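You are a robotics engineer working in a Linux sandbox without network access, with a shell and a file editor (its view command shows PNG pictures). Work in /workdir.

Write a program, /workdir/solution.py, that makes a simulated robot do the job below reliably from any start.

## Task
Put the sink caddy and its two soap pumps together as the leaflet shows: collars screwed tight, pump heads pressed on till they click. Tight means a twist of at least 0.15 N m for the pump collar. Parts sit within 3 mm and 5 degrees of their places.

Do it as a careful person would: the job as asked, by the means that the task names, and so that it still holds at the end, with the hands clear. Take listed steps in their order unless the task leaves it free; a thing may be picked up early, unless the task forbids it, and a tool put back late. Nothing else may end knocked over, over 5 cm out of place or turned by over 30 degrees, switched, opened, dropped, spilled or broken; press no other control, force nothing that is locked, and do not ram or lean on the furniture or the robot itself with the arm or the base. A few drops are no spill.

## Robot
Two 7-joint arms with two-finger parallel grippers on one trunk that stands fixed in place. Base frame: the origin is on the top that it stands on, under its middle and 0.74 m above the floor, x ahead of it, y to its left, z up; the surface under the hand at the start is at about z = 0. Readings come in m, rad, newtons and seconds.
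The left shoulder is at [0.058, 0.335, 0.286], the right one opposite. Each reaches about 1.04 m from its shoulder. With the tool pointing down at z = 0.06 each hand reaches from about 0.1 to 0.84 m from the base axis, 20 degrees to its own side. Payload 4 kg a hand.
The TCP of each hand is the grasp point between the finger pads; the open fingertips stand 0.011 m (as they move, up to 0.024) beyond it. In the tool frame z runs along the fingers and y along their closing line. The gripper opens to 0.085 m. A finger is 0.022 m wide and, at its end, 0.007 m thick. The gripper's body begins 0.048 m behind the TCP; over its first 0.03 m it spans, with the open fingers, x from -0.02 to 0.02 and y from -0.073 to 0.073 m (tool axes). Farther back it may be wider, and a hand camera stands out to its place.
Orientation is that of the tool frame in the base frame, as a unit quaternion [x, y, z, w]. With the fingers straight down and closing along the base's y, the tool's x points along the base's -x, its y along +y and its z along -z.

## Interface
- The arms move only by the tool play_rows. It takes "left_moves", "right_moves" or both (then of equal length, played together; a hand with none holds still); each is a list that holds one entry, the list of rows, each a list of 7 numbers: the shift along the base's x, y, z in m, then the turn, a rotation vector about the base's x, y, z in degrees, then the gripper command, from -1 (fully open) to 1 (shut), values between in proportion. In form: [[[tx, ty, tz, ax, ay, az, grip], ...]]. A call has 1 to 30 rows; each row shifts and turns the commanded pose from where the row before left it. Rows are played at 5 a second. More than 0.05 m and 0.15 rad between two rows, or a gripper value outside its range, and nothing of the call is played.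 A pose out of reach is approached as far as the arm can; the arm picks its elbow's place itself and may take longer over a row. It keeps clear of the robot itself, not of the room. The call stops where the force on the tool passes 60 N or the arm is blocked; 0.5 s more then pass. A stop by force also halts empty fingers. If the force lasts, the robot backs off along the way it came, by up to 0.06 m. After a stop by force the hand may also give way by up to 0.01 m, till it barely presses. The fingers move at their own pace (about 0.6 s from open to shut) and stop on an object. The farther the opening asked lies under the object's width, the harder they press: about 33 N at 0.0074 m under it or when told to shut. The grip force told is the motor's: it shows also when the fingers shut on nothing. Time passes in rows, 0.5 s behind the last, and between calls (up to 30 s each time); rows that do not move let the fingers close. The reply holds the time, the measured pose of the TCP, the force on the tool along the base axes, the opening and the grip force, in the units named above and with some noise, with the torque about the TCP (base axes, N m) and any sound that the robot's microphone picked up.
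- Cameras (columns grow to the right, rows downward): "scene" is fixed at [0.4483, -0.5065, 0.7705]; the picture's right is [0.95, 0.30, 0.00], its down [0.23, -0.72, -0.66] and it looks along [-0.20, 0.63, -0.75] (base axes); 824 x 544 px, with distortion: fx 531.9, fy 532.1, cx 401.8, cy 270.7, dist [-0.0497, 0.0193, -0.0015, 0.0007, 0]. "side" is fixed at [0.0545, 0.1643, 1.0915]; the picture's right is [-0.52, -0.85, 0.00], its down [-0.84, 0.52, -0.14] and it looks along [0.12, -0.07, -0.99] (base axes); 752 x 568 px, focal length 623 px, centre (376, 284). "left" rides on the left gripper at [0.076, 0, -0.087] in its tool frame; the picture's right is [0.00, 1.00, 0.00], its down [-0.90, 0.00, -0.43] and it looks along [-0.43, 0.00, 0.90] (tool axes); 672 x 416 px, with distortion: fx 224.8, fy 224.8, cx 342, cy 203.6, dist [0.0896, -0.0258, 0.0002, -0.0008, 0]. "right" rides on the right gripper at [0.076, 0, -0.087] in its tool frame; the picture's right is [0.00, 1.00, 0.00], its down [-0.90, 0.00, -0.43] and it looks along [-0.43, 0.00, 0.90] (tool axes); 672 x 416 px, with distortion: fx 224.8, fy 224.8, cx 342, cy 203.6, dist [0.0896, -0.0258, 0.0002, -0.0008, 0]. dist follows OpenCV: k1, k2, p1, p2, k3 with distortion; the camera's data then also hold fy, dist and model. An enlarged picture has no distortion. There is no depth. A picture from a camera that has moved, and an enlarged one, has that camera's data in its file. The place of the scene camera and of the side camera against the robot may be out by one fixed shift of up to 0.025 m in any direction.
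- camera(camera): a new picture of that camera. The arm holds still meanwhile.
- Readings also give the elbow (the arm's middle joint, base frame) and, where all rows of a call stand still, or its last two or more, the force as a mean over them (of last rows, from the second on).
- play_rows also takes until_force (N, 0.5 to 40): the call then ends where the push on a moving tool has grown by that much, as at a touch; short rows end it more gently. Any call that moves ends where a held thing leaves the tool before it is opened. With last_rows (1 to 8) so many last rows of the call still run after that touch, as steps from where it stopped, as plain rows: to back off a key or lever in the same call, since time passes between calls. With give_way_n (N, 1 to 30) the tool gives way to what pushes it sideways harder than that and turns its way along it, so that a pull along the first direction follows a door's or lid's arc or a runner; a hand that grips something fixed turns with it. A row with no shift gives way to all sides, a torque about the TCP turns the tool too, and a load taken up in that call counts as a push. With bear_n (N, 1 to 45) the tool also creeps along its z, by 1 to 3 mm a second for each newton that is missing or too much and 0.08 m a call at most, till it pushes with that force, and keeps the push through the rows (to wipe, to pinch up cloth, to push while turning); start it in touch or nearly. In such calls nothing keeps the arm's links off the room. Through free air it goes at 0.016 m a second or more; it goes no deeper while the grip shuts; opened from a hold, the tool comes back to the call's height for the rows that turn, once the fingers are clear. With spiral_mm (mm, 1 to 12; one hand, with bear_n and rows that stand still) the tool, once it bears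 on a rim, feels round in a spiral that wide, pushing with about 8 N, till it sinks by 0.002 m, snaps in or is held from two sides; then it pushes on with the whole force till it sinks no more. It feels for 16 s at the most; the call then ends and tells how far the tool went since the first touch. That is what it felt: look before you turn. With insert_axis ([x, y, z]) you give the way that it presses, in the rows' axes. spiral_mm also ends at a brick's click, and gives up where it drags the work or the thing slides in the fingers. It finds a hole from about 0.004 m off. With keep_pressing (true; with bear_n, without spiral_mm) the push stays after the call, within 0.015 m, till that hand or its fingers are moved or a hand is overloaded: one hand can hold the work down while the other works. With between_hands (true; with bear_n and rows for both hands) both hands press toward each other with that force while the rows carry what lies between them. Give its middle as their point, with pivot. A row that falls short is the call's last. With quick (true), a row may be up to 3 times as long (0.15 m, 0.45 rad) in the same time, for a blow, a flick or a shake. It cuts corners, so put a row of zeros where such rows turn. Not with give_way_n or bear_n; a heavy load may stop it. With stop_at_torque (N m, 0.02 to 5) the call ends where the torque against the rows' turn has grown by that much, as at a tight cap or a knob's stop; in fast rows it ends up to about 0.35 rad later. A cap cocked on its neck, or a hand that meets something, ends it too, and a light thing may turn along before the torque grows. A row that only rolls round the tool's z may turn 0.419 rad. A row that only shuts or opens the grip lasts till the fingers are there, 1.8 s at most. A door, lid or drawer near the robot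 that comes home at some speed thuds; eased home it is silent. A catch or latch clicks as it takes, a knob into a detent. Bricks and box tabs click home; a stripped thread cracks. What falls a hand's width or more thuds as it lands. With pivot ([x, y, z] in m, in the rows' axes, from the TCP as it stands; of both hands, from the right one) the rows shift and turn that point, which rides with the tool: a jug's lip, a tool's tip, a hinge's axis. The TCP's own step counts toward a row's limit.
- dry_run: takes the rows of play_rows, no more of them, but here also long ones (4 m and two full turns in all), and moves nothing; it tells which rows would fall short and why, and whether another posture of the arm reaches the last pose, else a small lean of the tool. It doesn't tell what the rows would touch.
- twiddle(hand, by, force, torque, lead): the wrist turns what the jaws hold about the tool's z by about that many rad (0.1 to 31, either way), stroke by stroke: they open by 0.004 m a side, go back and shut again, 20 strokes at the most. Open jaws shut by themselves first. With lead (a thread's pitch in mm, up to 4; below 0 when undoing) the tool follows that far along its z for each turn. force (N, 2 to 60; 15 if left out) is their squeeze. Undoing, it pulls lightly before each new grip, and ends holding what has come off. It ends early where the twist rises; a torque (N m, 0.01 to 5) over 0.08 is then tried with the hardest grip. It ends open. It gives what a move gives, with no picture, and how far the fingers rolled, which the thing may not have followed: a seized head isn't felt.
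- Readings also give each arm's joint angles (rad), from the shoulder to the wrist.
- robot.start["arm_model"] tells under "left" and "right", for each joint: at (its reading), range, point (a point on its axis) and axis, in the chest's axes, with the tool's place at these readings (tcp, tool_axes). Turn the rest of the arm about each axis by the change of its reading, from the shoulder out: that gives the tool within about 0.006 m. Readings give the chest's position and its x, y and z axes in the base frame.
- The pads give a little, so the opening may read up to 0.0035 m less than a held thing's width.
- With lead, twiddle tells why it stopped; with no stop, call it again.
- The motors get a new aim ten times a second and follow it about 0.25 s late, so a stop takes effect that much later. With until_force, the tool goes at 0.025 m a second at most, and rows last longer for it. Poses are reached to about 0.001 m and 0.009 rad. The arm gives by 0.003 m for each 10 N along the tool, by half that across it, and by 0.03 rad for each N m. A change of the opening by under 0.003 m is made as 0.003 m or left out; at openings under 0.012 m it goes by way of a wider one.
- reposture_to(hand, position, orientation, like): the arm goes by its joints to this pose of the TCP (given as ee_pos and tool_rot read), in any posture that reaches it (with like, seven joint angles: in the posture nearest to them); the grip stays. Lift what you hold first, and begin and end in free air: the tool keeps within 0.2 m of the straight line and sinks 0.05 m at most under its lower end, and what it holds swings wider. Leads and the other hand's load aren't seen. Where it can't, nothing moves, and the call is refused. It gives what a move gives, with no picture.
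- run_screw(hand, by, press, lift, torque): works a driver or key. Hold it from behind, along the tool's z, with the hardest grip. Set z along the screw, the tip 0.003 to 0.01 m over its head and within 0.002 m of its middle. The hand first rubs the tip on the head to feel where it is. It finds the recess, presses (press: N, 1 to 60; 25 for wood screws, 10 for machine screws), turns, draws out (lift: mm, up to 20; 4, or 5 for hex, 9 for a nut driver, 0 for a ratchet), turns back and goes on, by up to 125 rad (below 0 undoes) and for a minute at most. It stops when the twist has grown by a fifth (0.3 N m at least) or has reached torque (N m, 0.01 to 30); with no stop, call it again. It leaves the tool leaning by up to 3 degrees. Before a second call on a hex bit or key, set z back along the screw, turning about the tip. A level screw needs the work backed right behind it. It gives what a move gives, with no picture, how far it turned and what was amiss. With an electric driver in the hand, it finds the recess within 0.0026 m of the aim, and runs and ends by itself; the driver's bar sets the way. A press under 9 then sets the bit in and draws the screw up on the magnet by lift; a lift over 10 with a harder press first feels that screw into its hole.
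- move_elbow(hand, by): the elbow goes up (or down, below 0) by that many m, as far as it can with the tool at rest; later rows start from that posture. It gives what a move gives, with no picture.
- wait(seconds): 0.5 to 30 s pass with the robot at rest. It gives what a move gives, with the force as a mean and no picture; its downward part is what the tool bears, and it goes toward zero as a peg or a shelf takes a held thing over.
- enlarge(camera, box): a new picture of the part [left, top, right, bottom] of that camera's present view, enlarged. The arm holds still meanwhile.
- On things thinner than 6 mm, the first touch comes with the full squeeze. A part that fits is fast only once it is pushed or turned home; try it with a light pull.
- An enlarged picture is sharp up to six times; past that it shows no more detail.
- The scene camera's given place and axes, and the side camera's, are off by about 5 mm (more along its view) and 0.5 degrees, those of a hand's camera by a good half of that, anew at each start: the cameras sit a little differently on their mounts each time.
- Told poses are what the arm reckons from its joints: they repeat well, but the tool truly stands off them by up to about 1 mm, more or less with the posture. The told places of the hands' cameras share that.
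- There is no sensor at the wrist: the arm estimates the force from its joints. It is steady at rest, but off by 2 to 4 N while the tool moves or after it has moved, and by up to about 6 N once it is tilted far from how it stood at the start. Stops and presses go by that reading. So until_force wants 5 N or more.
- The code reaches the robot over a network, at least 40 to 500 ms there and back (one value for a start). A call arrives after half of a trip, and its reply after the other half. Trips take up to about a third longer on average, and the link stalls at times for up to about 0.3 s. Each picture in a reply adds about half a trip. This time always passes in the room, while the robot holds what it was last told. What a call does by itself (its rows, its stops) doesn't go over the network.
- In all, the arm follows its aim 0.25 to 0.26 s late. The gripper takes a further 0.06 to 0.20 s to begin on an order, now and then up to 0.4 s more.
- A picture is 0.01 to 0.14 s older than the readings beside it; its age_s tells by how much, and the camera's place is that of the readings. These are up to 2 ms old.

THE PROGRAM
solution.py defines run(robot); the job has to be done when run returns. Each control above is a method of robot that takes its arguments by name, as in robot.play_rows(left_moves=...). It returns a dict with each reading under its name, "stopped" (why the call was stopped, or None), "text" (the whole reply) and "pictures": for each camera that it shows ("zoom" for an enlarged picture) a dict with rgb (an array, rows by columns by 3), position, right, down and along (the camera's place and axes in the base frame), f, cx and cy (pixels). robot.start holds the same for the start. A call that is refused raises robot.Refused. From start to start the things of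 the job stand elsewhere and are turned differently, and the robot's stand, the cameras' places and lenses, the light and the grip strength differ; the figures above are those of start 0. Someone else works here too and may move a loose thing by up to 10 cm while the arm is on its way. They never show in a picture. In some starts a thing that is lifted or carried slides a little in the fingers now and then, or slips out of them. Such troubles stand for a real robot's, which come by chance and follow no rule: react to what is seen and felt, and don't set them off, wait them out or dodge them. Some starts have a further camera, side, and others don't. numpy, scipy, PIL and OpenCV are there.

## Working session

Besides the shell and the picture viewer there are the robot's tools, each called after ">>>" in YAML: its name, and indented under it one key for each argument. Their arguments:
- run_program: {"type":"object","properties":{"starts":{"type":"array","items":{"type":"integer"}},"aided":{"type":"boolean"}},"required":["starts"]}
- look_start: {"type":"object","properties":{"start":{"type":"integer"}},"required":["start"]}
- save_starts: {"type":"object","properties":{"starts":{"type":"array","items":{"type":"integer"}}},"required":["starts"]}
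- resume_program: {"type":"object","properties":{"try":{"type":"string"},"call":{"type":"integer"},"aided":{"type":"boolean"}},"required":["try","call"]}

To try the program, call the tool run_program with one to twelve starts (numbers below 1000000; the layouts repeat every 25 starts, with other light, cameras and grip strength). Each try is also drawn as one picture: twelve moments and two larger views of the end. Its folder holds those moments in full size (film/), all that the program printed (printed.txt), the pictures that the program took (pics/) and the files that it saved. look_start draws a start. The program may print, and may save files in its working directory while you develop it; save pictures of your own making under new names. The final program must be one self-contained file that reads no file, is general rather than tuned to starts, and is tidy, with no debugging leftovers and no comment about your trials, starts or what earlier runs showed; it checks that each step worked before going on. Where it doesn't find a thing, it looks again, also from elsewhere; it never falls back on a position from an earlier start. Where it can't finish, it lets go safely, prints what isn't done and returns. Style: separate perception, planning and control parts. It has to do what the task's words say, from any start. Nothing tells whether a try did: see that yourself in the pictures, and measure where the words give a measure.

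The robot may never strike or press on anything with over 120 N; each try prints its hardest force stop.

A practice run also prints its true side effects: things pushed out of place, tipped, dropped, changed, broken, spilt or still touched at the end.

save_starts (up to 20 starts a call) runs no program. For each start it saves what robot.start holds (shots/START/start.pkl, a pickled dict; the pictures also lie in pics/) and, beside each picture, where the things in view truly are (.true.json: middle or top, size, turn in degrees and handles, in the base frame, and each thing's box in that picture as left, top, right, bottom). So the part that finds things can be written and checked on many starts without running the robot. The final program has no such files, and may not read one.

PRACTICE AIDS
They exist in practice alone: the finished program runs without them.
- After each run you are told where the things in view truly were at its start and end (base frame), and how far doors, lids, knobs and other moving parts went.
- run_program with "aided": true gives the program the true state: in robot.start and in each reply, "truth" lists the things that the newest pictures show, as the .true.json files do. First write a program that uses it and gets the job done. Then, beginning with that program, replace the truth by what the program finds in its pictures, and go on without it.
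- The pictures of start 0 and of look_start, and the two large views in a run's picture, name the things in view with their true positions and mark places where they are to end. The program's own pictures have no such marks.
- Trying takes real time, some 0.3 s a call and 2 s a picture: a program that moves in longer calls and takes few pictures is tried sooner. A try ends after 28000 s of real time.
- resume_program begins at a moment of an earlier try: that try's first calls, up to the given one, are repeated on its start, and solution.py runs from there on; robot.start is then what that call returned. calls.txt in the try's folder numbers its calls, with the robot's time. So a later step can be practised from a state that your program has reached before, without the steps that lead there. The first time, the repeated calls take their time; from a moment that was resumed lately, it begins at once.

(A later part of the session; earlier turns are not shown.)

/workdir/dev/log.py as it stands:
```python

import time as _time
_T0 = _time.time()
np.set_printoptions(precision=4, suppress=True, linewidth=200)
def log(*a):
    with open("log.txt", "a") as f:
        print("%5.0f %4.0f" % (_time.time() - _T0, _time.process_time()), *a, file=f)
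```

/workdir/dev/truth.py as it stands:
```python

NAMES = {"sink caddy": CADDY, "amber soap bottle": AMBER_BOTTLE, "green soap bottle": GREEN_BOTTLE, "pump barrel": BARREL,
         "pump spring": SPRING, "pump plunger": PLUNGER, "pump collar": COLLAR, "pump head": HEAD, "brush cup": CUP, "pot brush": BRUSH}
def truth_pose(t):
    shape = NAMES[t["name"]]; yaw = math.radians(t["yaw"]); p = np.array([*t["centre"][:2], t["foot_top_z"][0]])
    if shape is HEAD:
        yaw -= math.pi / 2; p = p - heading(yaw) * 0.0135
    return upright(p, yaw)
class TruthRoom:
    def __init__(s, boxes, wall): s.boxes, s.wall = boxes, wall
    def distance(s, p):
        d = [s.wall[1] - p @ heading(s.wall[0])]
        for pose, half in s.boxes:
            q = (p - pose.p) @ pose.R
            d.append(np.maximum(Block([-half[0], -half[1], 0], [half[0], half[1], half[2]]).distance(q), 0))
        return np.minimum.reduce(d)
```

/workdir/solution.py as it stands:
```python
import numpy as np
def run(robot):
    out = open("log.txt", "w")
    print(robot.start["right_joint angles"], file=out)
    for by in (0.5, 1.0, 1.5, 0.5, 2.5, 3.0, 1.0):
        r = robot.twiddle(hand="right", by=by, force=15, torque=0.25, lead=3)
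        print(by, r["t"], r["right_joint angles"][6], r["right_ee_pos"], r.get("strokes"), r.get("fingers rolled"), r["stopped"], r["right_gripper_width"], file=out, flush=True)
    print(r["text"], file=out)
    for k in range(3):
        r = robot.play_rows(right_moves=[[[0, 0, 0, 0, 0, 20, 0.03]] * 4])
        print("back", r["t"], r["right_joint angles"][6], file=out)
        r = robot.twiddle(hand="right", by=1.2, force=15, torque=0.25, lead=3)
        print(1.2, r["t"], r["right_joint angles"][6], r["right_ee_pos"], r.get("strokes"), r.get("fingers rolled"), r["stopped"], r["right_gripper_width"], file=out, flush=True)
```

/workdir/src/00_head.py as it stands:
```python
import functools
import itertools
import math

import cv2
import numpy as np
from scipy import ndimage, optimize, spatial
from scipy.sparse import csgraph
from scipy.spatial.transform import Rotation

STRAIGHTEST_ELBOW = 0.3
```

View /workdir/tmp/m2.png

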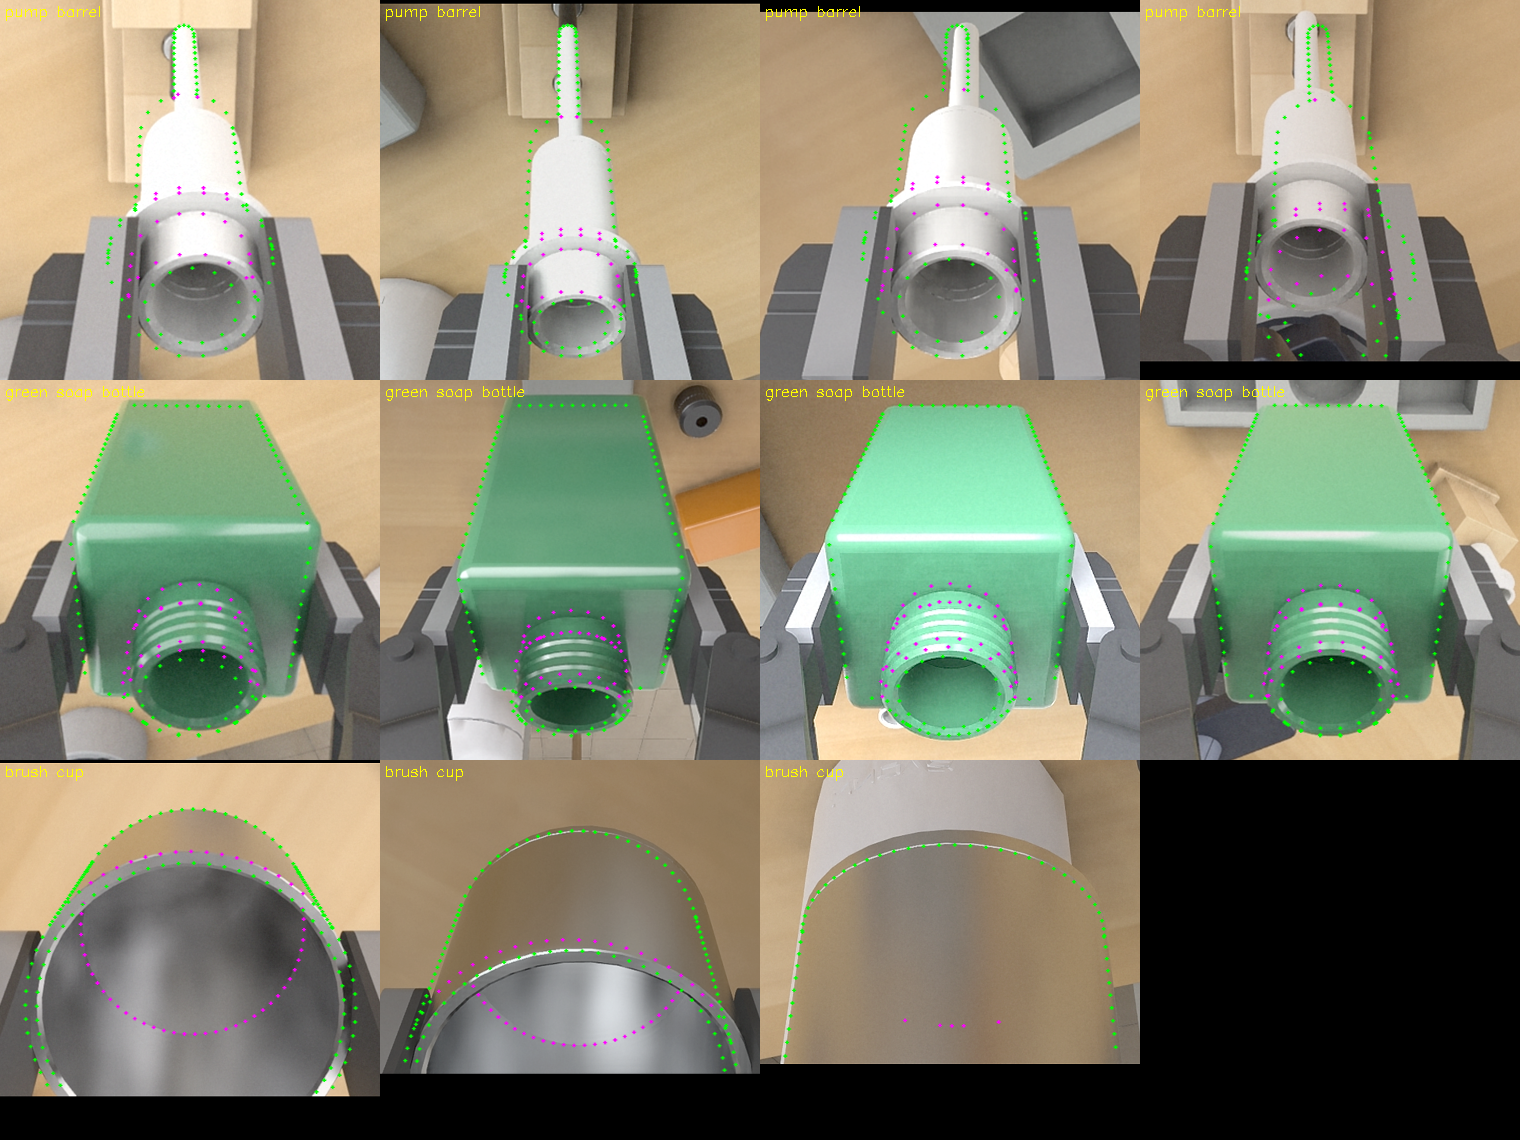

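```bash
cd /workdir; ls; wc -l src/* dev/*; cat mk.sh
```

```text
camlib.py
dev
devlib.py
devlib2.py
e1.py
e2.py
e3.py
e4.py
e5.py
e6.py
e7.py
kin.py
lay.py
mk.sh
mont.py
pics
runs
shots
solution.py
src
start0
tmp
    11 src/00_head.py
   143 src/10_geometry.py
   257 src/20_shapes.py
    80 src/30_world.py
   210 src/40_pictures.py
   210 src/45_matching.py
    64 src/47_search.py
   145 src/50_eyes.py
   236 src/60_planning.py
    52 src/65_views.py
   117 src/70_control.py
    14 dev/chroma.py
   135 dev/collect.py
    10 dev/index.py
   130 dev/job1.py
     7 dev/log.py
    10 dev/m1.py
    37 dev/m2.py
    16 dev/offline.py
    17 dev/rec.py
    18 dev/t_acc.py
    13 dev/t_acc2.py
    25 dev/t_col.py
    20 dev/t_conf.py
     7 dev/t_conf2.py
    69 dev/t_dims.py
    27 dev/t_find.py
     6 dev/t_find2.py
    12 dev/t_find3.py
    20 dev/t_held.py
    19 dev/t_over.py
    21 dev/t_pads.py
    15 dev/t_room.py
    13 dev/t_scan.py
    11 dev/t_st.py
     9 dev/t_wide.py
    16 dev/truth.py
    48 dev/vis.py
     9 dev/x_rep.py
  2279 total
#!/bin/bash
cat src/00_head.py dev/log.py src/[1-7]*.py dev/truth.py "$@" > solution.py
```

```bash
cd /workdir; cat src/00_head.py src/10_geometry.py src/20_shapes.py
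```

```text
import functools
import itertools
import math

import cv2
import numpy as np
from scipy import ndimage, optimize, spatial
from scipy.sparse import csgraph
from scipy.spatial.transform import Rotation

STRAIGHTEST_ELBOW = 0.3
# ======================================================================================
# Geometry
# ======================================================================================

UP = np.array([0.0, 0.0, 1.0])
FINGERS_DOWN = np.diag([-1.0, 1.0, -1.0])


def turn(axis, angle):
    """Rotation matrices about one axis by one angle or by an array of angles."""
    return Rotation.from_rotvec(np.multiply.outer(angle, np.asarray(axis, float))).as_matrix()


def heading(angle):
    return np.array([math.cos(angle), math.sin(angle), 0.0])


def wrap(angle, period=2 * math.pi):
    return (angle + period / 2) % period - period / 2


def unit(v):
    return v / np.maximum(np.linalg.norm(v, axis=-1, keepdims=True), 1e-12)


class Pose:
    """A rigid transform: rotation matrix R and position p."""

    def __init__(self, p=(0.0, 0.0, 0.0), R=None):
        self.p = np.array(p, float)
        self.R = np.eye(3) if R is None else np.array(R, float)

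    def __matmul__(self, other):
        return Pose(self.p + self.R @ other.p, self.R @ other.R)

    def inverse(self):
        return Pose(-self.R.T @ self.p, self.R.T)

    def apply(self, points):
        return np.asarray(points, float) @ self.R.T + self.p

    def shifted(self, shift):
        return Pose(self.p + shift, self.R)

    def raised(self, height):
        return self.shifted(UP * height)

    def step_to(self, other):
        """The shift and the rotation vector that lead to the other pose."""
        return other.p - self.p, Rotation.from_matrix(other.R @ self.R.T).as_rotvec()

    def toward(self, other, share):
        shift, spin = self.step_to(other)
        return Pose(self.p + share * shift, Rotation.from_rotvec(share * spin).as_matrix() @ self.R)

    @property
    def yaw(self):
        return math.atan2(self.R[1, 0] - self.R[0, 1], self.R[0, 0] + self.R[1, 1])

    @property
    def lean(self):
        return math.acos(np.clip(self.R[2, 2], -1, 1))


def upright(p, yaw=0.0):
    return Pose(p, turn(UP, yaw))


def tool_axes(camera_side, pitch=0.0):
    """Fingers down with the camera toward `camera_side`; a pitch over 0 leans the wrist that way."""
    return turn(UP, camera_side + math.pi) @ FINGERS_DOWN @ turn([0, 1, 0], -pitch)


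# ======================================================================================
# Arm kinematics
# ======================================================================================

class Kinematics:
    """One arm, built from the robot's own description; works on batches of poses."""

    def __init__(self, start, side):
        model = start["arm_model"][side]
        chest = Pose(start["chest position"], np.array(start["chest axes"]).T)
        self.at = np.array(model["at"])
        self.limits = np.array(model["range"])
        self.points = chest.apply(model["point"])
        self.axes = unit(np.array(model["axis"]) @ chest.R.T)
        self.tcp = Pose(start[side + "_ee_pos"], Rotation.from_quat(start[side + "_tool_rot"]).as_matrix())
        self.shoulder = np.array([*self.points[0, :2], self.points[1, 2]])
        self.upper = np.linalg.norm(self.points[3] - self.points[1])
        self.fore = np.linalg.norm(self.points[5] - self.points[3])
        self.hand = np.linalg.norm(self.tcp.p - self.points[5])
        self.rest = self.forward(np.array([[0, 0.5, 0, 1.3, 0, math.pi - 1.8, 0]]))

    def forward(self, q):
        """Tool positions, tool axes, joint points and joint axes for rows of joint angles."""
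        R, p = np.tile(np.eye(3), (len(q), 1, 1)), np.zeros((len(q), 3))
        points, axes = [], []
        for j in range(7):
            points.append(p + R @ self.points[j])
            axes.append(R @ self.axes[j])
            R = R @ turn(self.axes[j], q[:, j] - self.at[j])
            p = points[-1] - R @ self.points[j]
        return p + R @ self.tcp.p, R @ self.tcp.R, np.stack(points, 1), np.stack(axes, 1)

    def _guess(self, p, R):
        """Joint angles of an arm without offsets whose elbow stands straight up."""
        _, rest_R, rest_points, rest_axes = (x[0] for x in self.rest)
        reach = p - R[:, :, 2] * self.hand - self.shoulder
        span = np.clip(np.linalg.norm(reach, axis=1), self.upper - self.fore + 0.02, self.upper + self.fore - 0.004)
        q = np.zeros((len(p), 7))
        ahead = rest_points[5] - self.shoulder
        azimuth = np.arctan2(reach[:, 1], reach[:, 0]) - math.atan2(ahead[1], ahead[0])
        q[:, 0] = wrap(azimuth * rest_axes[0, 2])
        q[:, 3] = np.arccos((span ** 2 - self.upper ** 2 - self.fore ** 2) / (2 * self.upper * self.fore))
        q[:, 1] = (np.arctan2(np.hypot(reach[:, 0], reach[:, 1]), reach[:, 2])
                   - np.arctan2(self.fore * np.sin(q[:, 3]), self.upper + self.fore * np.cos(q[:, 3])))
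        _, straight, _, axes = self.forward(q)
        frame = np.stack([np.cross(axes[:, 5], axes[:, 4]), axes[:, 5], axes[:, 4]], 2)
        M = frame.transpose(0, 2, 1) @ R @ straight.transpose(0, 2, 1) @ frame
        q[:, 4] = np.arctan2(M[:, 1, 2], M[:, 0, 2])
        q[:, 5] = np.arccos(np.clip(M[:, 2, 2], -1, 1))
        q[:, 6] = np.arctan2(M[:, 2, 1], -M[:, 2, 0]) * np.sign(np.sum(axes[:, 4] * axes[:, 6], 1))
        return q

    def inverse(self, p, R):
        """Elbow-up joint angles for tool poses, and their room to the joint limits (under 0: no reach)."""
        q = self._guess(p, R)
        free = [0, 1, 3, 4, 5, 6]
        for _ in range(5):
            at, axes_now, points, axes = self.forward(q)
            error = np.c_[p - at, Rotation.from_matrix(R @ axes_now.transpose(0, 2, 1)).as_rotvec()]
            J = np.concatenate([np.cross(axes, at[:, None] - points), axes], 2)[:, free]
            step = np.linalg.solve(J @ J.transpose(0, 2, 1) + 1e-5 * np.eye(6), J @ error[..., None])
            q[:, free] += np.clip(step[..., 0], -0.3, 0.3)
        q = wrap(q)
        room = np.minimum(q - self.limits[:, 0], self.limits[:, 1] - q)
        room[:, 3] = np.minimum(room[:, 3], q[:, 3] - STRAIGHTEST_ELBOW)
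        return q, np.where(np.linalg.norm(error, axis=1) < 0.002, room.min(1), -1.0)

    def solve(self, pose):
        q, room = self.inverse(pose.p[None], pose.R[None])
        return q[0], room[0]


# ======================================================================================
# Shapes of the parts and of the robot
# ======================================================================================

BALL = unit(np.array([step for step in itertools.product((-1, 0, 1), repeat=3) if any(step)], float))
FOOT, SIDE, TOP = (0, 0, -1), (1, 0, 0), (0, 0, 1)


def outside(*excess):
    """Signed distance to a convex solid, from the distances past each of its bounds."""
    return np.sqrt(sum(np.maximum(e, 0) ** 2 for e in excess)) + np.minimum(functools.reduce(np.maximum, excess), 0)


def stations(length, spacing):
    """Evenly spread shares of a line of this length."""
    count = max(2, round(length / spacing))
    return (np.arange(count) + 0.5) / count


class Drum:
    """A round section about the z axis, whose radius goes from `radius` at its foot to `top`."""

    def __init__(self, low, high, radius, top=None):
        self.low, self.high, self.radius, self.top = low, high, radius, top or radius
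        self.taper = (self.radius - self.top) / (high - low)

    def distance(self, p):
        radius = self.radius - self.taper * np.clip(p[..., 2] - self.low, 0, self.high - self.low)
        return outside((np.hypot(p[..., 0], p[..., 1]) - radius) / math.hypot(1, self.taper),
                       np.abs(p[..., 2] - (self.low + self.high) / 2) - (self.high - self.low) / 2)

    def ring(self, angles, share):
        radius = self.radius + share * (self.top - self.radius)
        return np.stack(np.broadcast_arrays(radius * np.cos(angles), radius * np.sin(angles),
                                            self.low + share * (self.high - self.low)), -1)

    def corners(self, count=8):
        shares = np.linspace(0, 1, 2 + int((self.high - self.low) / 0.025))
        return self.ring(np.arange(count)[:, None] * 2 * math.pi / count, shares).reshape(-1, 3)

    def hull(self):
        return self.corners(24)

    def lines(self, eye, spacing, hollow=False):
        """Points, directions and crispness along the lines that the solid can show to an eye."""
        for share, radius in ((0, self.radius), (1, self.top)):
            angles = 2 * math.pi * stations(2 * math.pi * radius, min(spacing, radius / 2))
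            yield self.ring(angles, share), np.c_[-np.sin(angles), np.cos(angles), 0 * angles], 1 + hollow * share
        grazing = (self.radius - self.taper * (eye[2] - self.low)) / max(math.hypot(*eye[:2]), 1e-9)
        if abs(grazing) < 0.98 and not hollow:
            for side in (-1, 1):
                angle = math.atan2(eye[1], eye[0]) + side * math.acos(grazing)
                yield (self.ring(angle, stations(self.high - self.low, spacing)),
                       unit(self.ring(angle, 1) - self.ring(angle, 0)), 1)


class Block:
    """A box between two opposite corners, with its edges rounded by `rounding`."""

    def __init__(self, low, high, rounding=0.0):
        self.low, self.high, self.rounding = np.array(low, float), np.array(high, float), rounding
        self.middle, self.half = (self.low + self.high) / 2, (self.high - self.low) / 2 - rounding

    def distance(self, p):
        return outside(*(np.abs(p[..., k] - self.middle[k]) - self.half[k] for k in range(3))) - self.rounding

    def hull(self):
        return (self.middle + self.half * np.sign(BALL[np.all(BALL != 0, 1), None]) + self.rounding * BALL).reshape(-1, 3)

    def corners(self):
        steps = [np.linspace(a, b, 2 + int((b - a) / 0.03)) for a, b in zip(self.low, self.high)]
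        grid = np.stack(np.meshgrid(*steps), -1).reshape(-1, 3)
        return grid[((grid == self.low) | (grid == self.high)).sum(1) >= 2]

    def lines(self, eye, spacing, hollow=False):
        for axis, along in enumerate(np.eye(3)):
            for signs in ((1, 1), (1, -1), (-1, 1), (-1, -1)):
                corner = np.insert(np.array(signs, float), axis, 0)
                core = self.middle + corner * self.half
                toward = (eye - core) * np.abs(corner)
                normal = unit(np.cross(along, toward))
                normal = normal * np.sign(normal @ corner) + toward * self.rounding / (toward @ toward)
                grazed = np.all(normal * corner >= 0)
                shares = 2 * stations(2 * self.half[axis], spacing) - 1
                points = core + self.rounding * unit(normal if grazed else corner) + np.outer(shares, along * self.half)
                yield points, along, 1 + (hollow and corner[2] > 0) if grazed or not self.rounding else 0


class Placed:
    """A solid moved to a pose."""

    def __init__(self, solid, pose):
        self.solid, self.pose = solid, pose

    def distance(self, p):
        return self.solid.distance((p - self.pose.p) @ self.pose.R)

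    def hull(self):
        return self.pose.apply(self.solid.hull())

    def corners(self):
        return self.pose.apply(self.solid.corners())

    def lines(self, eye, spacing, hollow=False):
        for points, along, crispness in self.solid.lines(self.pose.inverse().apply(eye), spacing, hollow):
            yield self.pose.apply(points), along @ self.pose.R.T, crispness


def turned(*profile):
    """The drums of a turned form, from (height, radius) pairs in millimetres."""
    return [Drum(a[0] / 1000, b[0] / 1000, a[1] / 1000, b[1] / 1000) for a, b in zip(profile, profile[1:]) if b[0] > a[0]]


class Shape:
    """A kind of part, standing on the origin of its own frame.

    `pieces` gives its solids by colour and `hollows` what is cut out of them. `repeats` is how often it
    looks the same in one turn about z (0: it is round). The fingers take it across `width`, reaching
    down to one of the heights in `holds`. It can lie on the table with one of `undersides` pointing down.
    """

    def __init__(self, name, pieces, hollows=(), repeats=0, width=None, holds=(), undersides=(FOOT,)):
        self.name, self.hollows, self.repeats, self.width, self.holds = name, hollows, repeats, width, holds
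        self.undersides = undersides
        self.solids = [solid for solids in pieces.values() for solid in solids]
        self.colours = [colour for colour, solids in pieces.items() for _ in solids]
        self.hulls = [solid.hull() for solid in self.solids]
        self.corners = np.unique(np.concatenate([solid.corners() for solid in self.solids]).round(5), axis=0)
        self.height = self.corners[:, 2].max()
        self.middle = UP * self.height / 2
        self.extent = np.linalg.norm(self.corners - self.middle, axis=1).max() + 0.002

    def distance(self, p):
        return functools.reduce(np.minimum, (solid.distance(p) for solid in self.solids))

    def contains(self, p, depth=0.0002):
        inside = self.distance(p) < -depth
        for hollow in self.hollows:
            inside[inside] = hollow.distance(p[inside] - UP * depth) > depth
        return inside

    def turns(self, count=24):
        """The turns about z that leave the part looking the same."""
        return np.arange(self.repeats or count) * 2 * math.pi / (self.repeats or count)

    def rests(self):
        """The poses in which it rests on the table with its middle over the origin."""
        turns = [Rotation.align_vectors([-UP], [down])[0].as_matrix() for down in self.undersides]
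        return [Pose([*-(R @ self.middle)[:2], -(np.concatenate(self.hulls) @ R[2]).min()], R) for R in turns]

    def flesh(self):
        """For each colour, a few points spread through the pieces of that colour that no other colour covers."""
        points = np.random.default_rng(0).uniform(self.corners.min(0), self.corners.max(0), (20000, 3))
        within = {colour: np.min([s.distance(points) for s, c in zip(self.solids, self.colours) if c == colour], 0)
                  for colour in self.colours}
        covered = np.sum([distance < 0.006 for distance in within.values()], 0) > 1
        flesh = {colour: points[(distance < -0.0015) & ~covered][:12] for colour, distance in within.items()}
        return {colour: points for colour, points in flesh.items() if len(points)}


class Group(Shape):
    """Several shapes that stand together, each at its pose."""

    def __init__(self, members, repeats):
        self.members, pieces = members, {}
        for shape, pose in members:
            for colour, solid in zip(shape.colours, shape.solids):
                pieces.setdefault(colour, []).append(Placed(solid, pose))
        hollows = [Placed(hollow, pose) for shape, pose in members for hollow in shape.hollows]
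        super().__init__(members[0][0].name, pieces, hollows, repeats=repeats)

    def contains(self, p, depth=0.0002):
        return np.any([shape.contains((p - pose.p) @ pose.R, depth) for shape, pose in self.members], 0)


def bottle(colour):
    body = Block((-0.0261, -0.0261, 0), (0.0261, 0.0261, 0.086), 0.0045)
    return Shape(colour + " bottle", {colour: [body, *turned((86, 12), (92, 12), (93, 13.1), (103, 13.1), (104, 12))]},
                 turned((70, 9.7), (104, 9.7)), repeats=4, width=0.052, holds=(0.060, 0.048), undersides=(FOOT, SIDE))


POCKET = 0.076
CADDY = Shape("caddy", {"grey": [Block((-0.116, -0.04, 0), (0.116, 0.04, 0.036), 0.004)]},
              [Block((x - 0.027, -0.027, 0.008), (x + 0.027, 0.027, 0.036)) for x in (-POCKET, POCKET)]
              + turned((8, 27), (36, 27)), repeats=2, width=0.08, holds=(0.008,))
AMBER_BOTTLE = bottle("amber")
GREEN_BOTTLE = bottle("green")
BARREL = Shape("barrel", {"white": turned((0, 2.5), (50, 2.5), (55, 9), (95.5, 9), (95.5, 12.5), (97, 12.5), (97, 9), (107.3, 9))},
               turned((64, 6.6), (107.3, 6.6)), width=0.018, holds=(0.099,), undersides=((1, 0, -0.095),))
SPRING = Shape("spring", {"steel": turned((0, 5.8), (25.5, 5.8))}, turned((0, 5), (25.5, 5)),
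               width=0.012, holds=(0.014,), undersides=(FOOT, SIDE))
PLUNGER = Shape("plunger", {"white": turned((0, 6.2), (11.8, 6.2)), "black": turned((11.8, 4), (53.4, 4), (54.3, 3.1))},
                width=0.008, holds=(0.030, 0.039), undersides=(FOOT, (1, 0, 0.05)))
COLLAR = Shape("collar", {"black": turned((0, 16.6), (16, 16.6), (16, 16.2), (26.3, 16.2), (30, 14))},
               turned((0, 14), (28, 14), (28, 4.65), (30, 4.65)), width=0.033, holds=(0.008,), undersides=(FOOT, SIDE, TOP))
HEAD = Shape("head", {"black": [*turned((0, 11), (11.5, 11), (15.6, 13), (22, 13), (23.7, 11.55)),
                                Block((0.008, -0.0039, 0.0154), (0.04, 0.0039, 0.0222), 0.0012)]},
             turned((0, 4.2), (11, 4.2)), repeats=1, width=0.026, holds=(0.004,),
             undersides=(FOOT, TOP, (0.23, 0.97, -0.13), (0.23, -0.97, -0.13)))
CUP = Shape("cup", {"mirror": turned((0, 26), (47.6, 26))}, turned((2, 24.2), (47.6, 24.2)),
            width=0.052, holds=(0.032,), undersides=(FOOT, SIDE, TOP))
BRUSH = Shape("brush", {"wood": turned((0, 21.4), (28, 18.6), (28, 21), (37.2, 21), (43.8, 10.8), (56.2, 10.8),
                                       (63.3, 16.5), (72.5, 16.5), (80, 12))},
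              width=0.0325, holds=(0.058,), undersides=(FOOT, (1, 0, 0.05)))
STAND = Shape("stand", {"wood": [Block((-0.09, -0.03, 0), (0.09, 0.03, 0.01)), Block((0, -0.022, 0), (0.088, 0.022, 0.076)),
                                 Block((-0.084, -0.022, 0), (-0.004, 0.022, 0.024))]}, repeats=1)
STAND_SEATS = [(BARREL, Pose((0.022, 0, 0.018))), (BARREL, Pose((0.0665, 0, 0.018))),
               (PLUNGER, Pose((-0.0245, 0, 0.014))), (PLUNGER, Pose((-0.0645, 0, 0.014)))]
FULL_STAND = Group([(STAND, Pose()), *STAND_SEATS], repeats=1)

WIDEST_OPENING = 0.085
FINGERTIP_BALLS = 10
PAD_EDGES = np.array([
    [(11, 49.0, -25.5), (11, 49.0, 4.5)], [(11, 44.0, -25.5), (11, 44.0, 4.5)], [(11, 42.5, -25.5), (11, 42.5, 4.5)],
    [(-11, 42.5, -23.0), (-11, 42.5, 4.5)], [(-5, 42.5, 11.0), (5, 42.5, 11.0)], [(10, 42.5, -26.5), (-2, 42.5, -26.5)],
    [(11, 44.2, -26.5), (11, 48.6, -26.5)], [(11, 43.0, 7.45), (11, 48.0, 7.45)]]) / 1000


def fingertip(opening):
    """How far the fingertips stand beyond the TCP at this opening."""
    return 0.0244 - 0.057 * (1 - math.sqrt(1 - ((opening / 2 - 0.006) / 0.057) ** 2))


def hand_balls(opening):
    """Balls (x, y, z, radius, least gap) in the tool frame that cover the hand, the fingertips first."""
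    tip, y = fingertip(opening), opening / 2
    elbow = (0.060 + 0.08 * opening, -0.063 - 0.34 * opening)
    ends, balls = [], [(0, 0, -0.069, 0.02, 0.003), (0, 0, -0.115, 0.04, 0.006), (0.08, 0, -0.099, 0.024, 0.006),
                       (0.05, 0, -0.11, 0.02, 0.006), (-0.046, 0, -0.105, 0.024, 0.004)]
    balls += [(0, 0, z, 0.045, 0.008) for z in (-0.15, -0.19, -0.23, -0.27)]
    for side in (-1, 1):
        ends += [(x, side * (y + 0.0035), tip - 0.0035, 0.0035, 0.0007) for x in (-0.0075, 0, 0.0075)]
        balls += [(0, side * 0.025, -0.08, 0.02, 0.003), (0.06, side * 0.025, -0.153, 0.026, 0.006)]
        for x in (-1, 1):
            ends += [(x * 0.005, side * (y + 0.007), tip - 0.013, 0.007, 0.001)]
            balls += [(x * 0.005, side * (y + 0.007), tip - back, 0.007, 0.001) for back in (0.023, 0.033)]
            balls += [(x * 0.01, side * (y + 0.02), tip - 0.046, 0.012, 0.002),
                      (x * 0.008, side * (y / 2 + 0.01), -0.045, 0.012, 0.002),
                      (x * 0.008, side * (y + 0.02 + elbow[0]) / 2, (tip - 0.046 + elbow[1]) / 2, 0.012, 0.002),
                      (x * 0.008, side * (elbow[0] - 0.003), elbow[1], 0.012, 0.002)]
    return np.array(ends + balls)


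def rod_distance(p, a, b):
    """Distance to the line from a to b."""
    a, along = np.asarray(a, float), np.subtract(b, a)
    share = np.clip((p - a) @ along / (along @ along), 0, 1)
    return np.linalg.norm(p - a - share[..., None] * along, axis=-1)


TRUNK = Shape("trunk", {"grey": [Drum(0, 0.085, 0.05), Block((-0.115, -0.03, 0.08), (0.07, 0.03, 0.13))]})
MAST = ((0, 0, 0.1), (-0.215, 0, 1.0), 0.018)
LINK_RADIUS = 0.047
```

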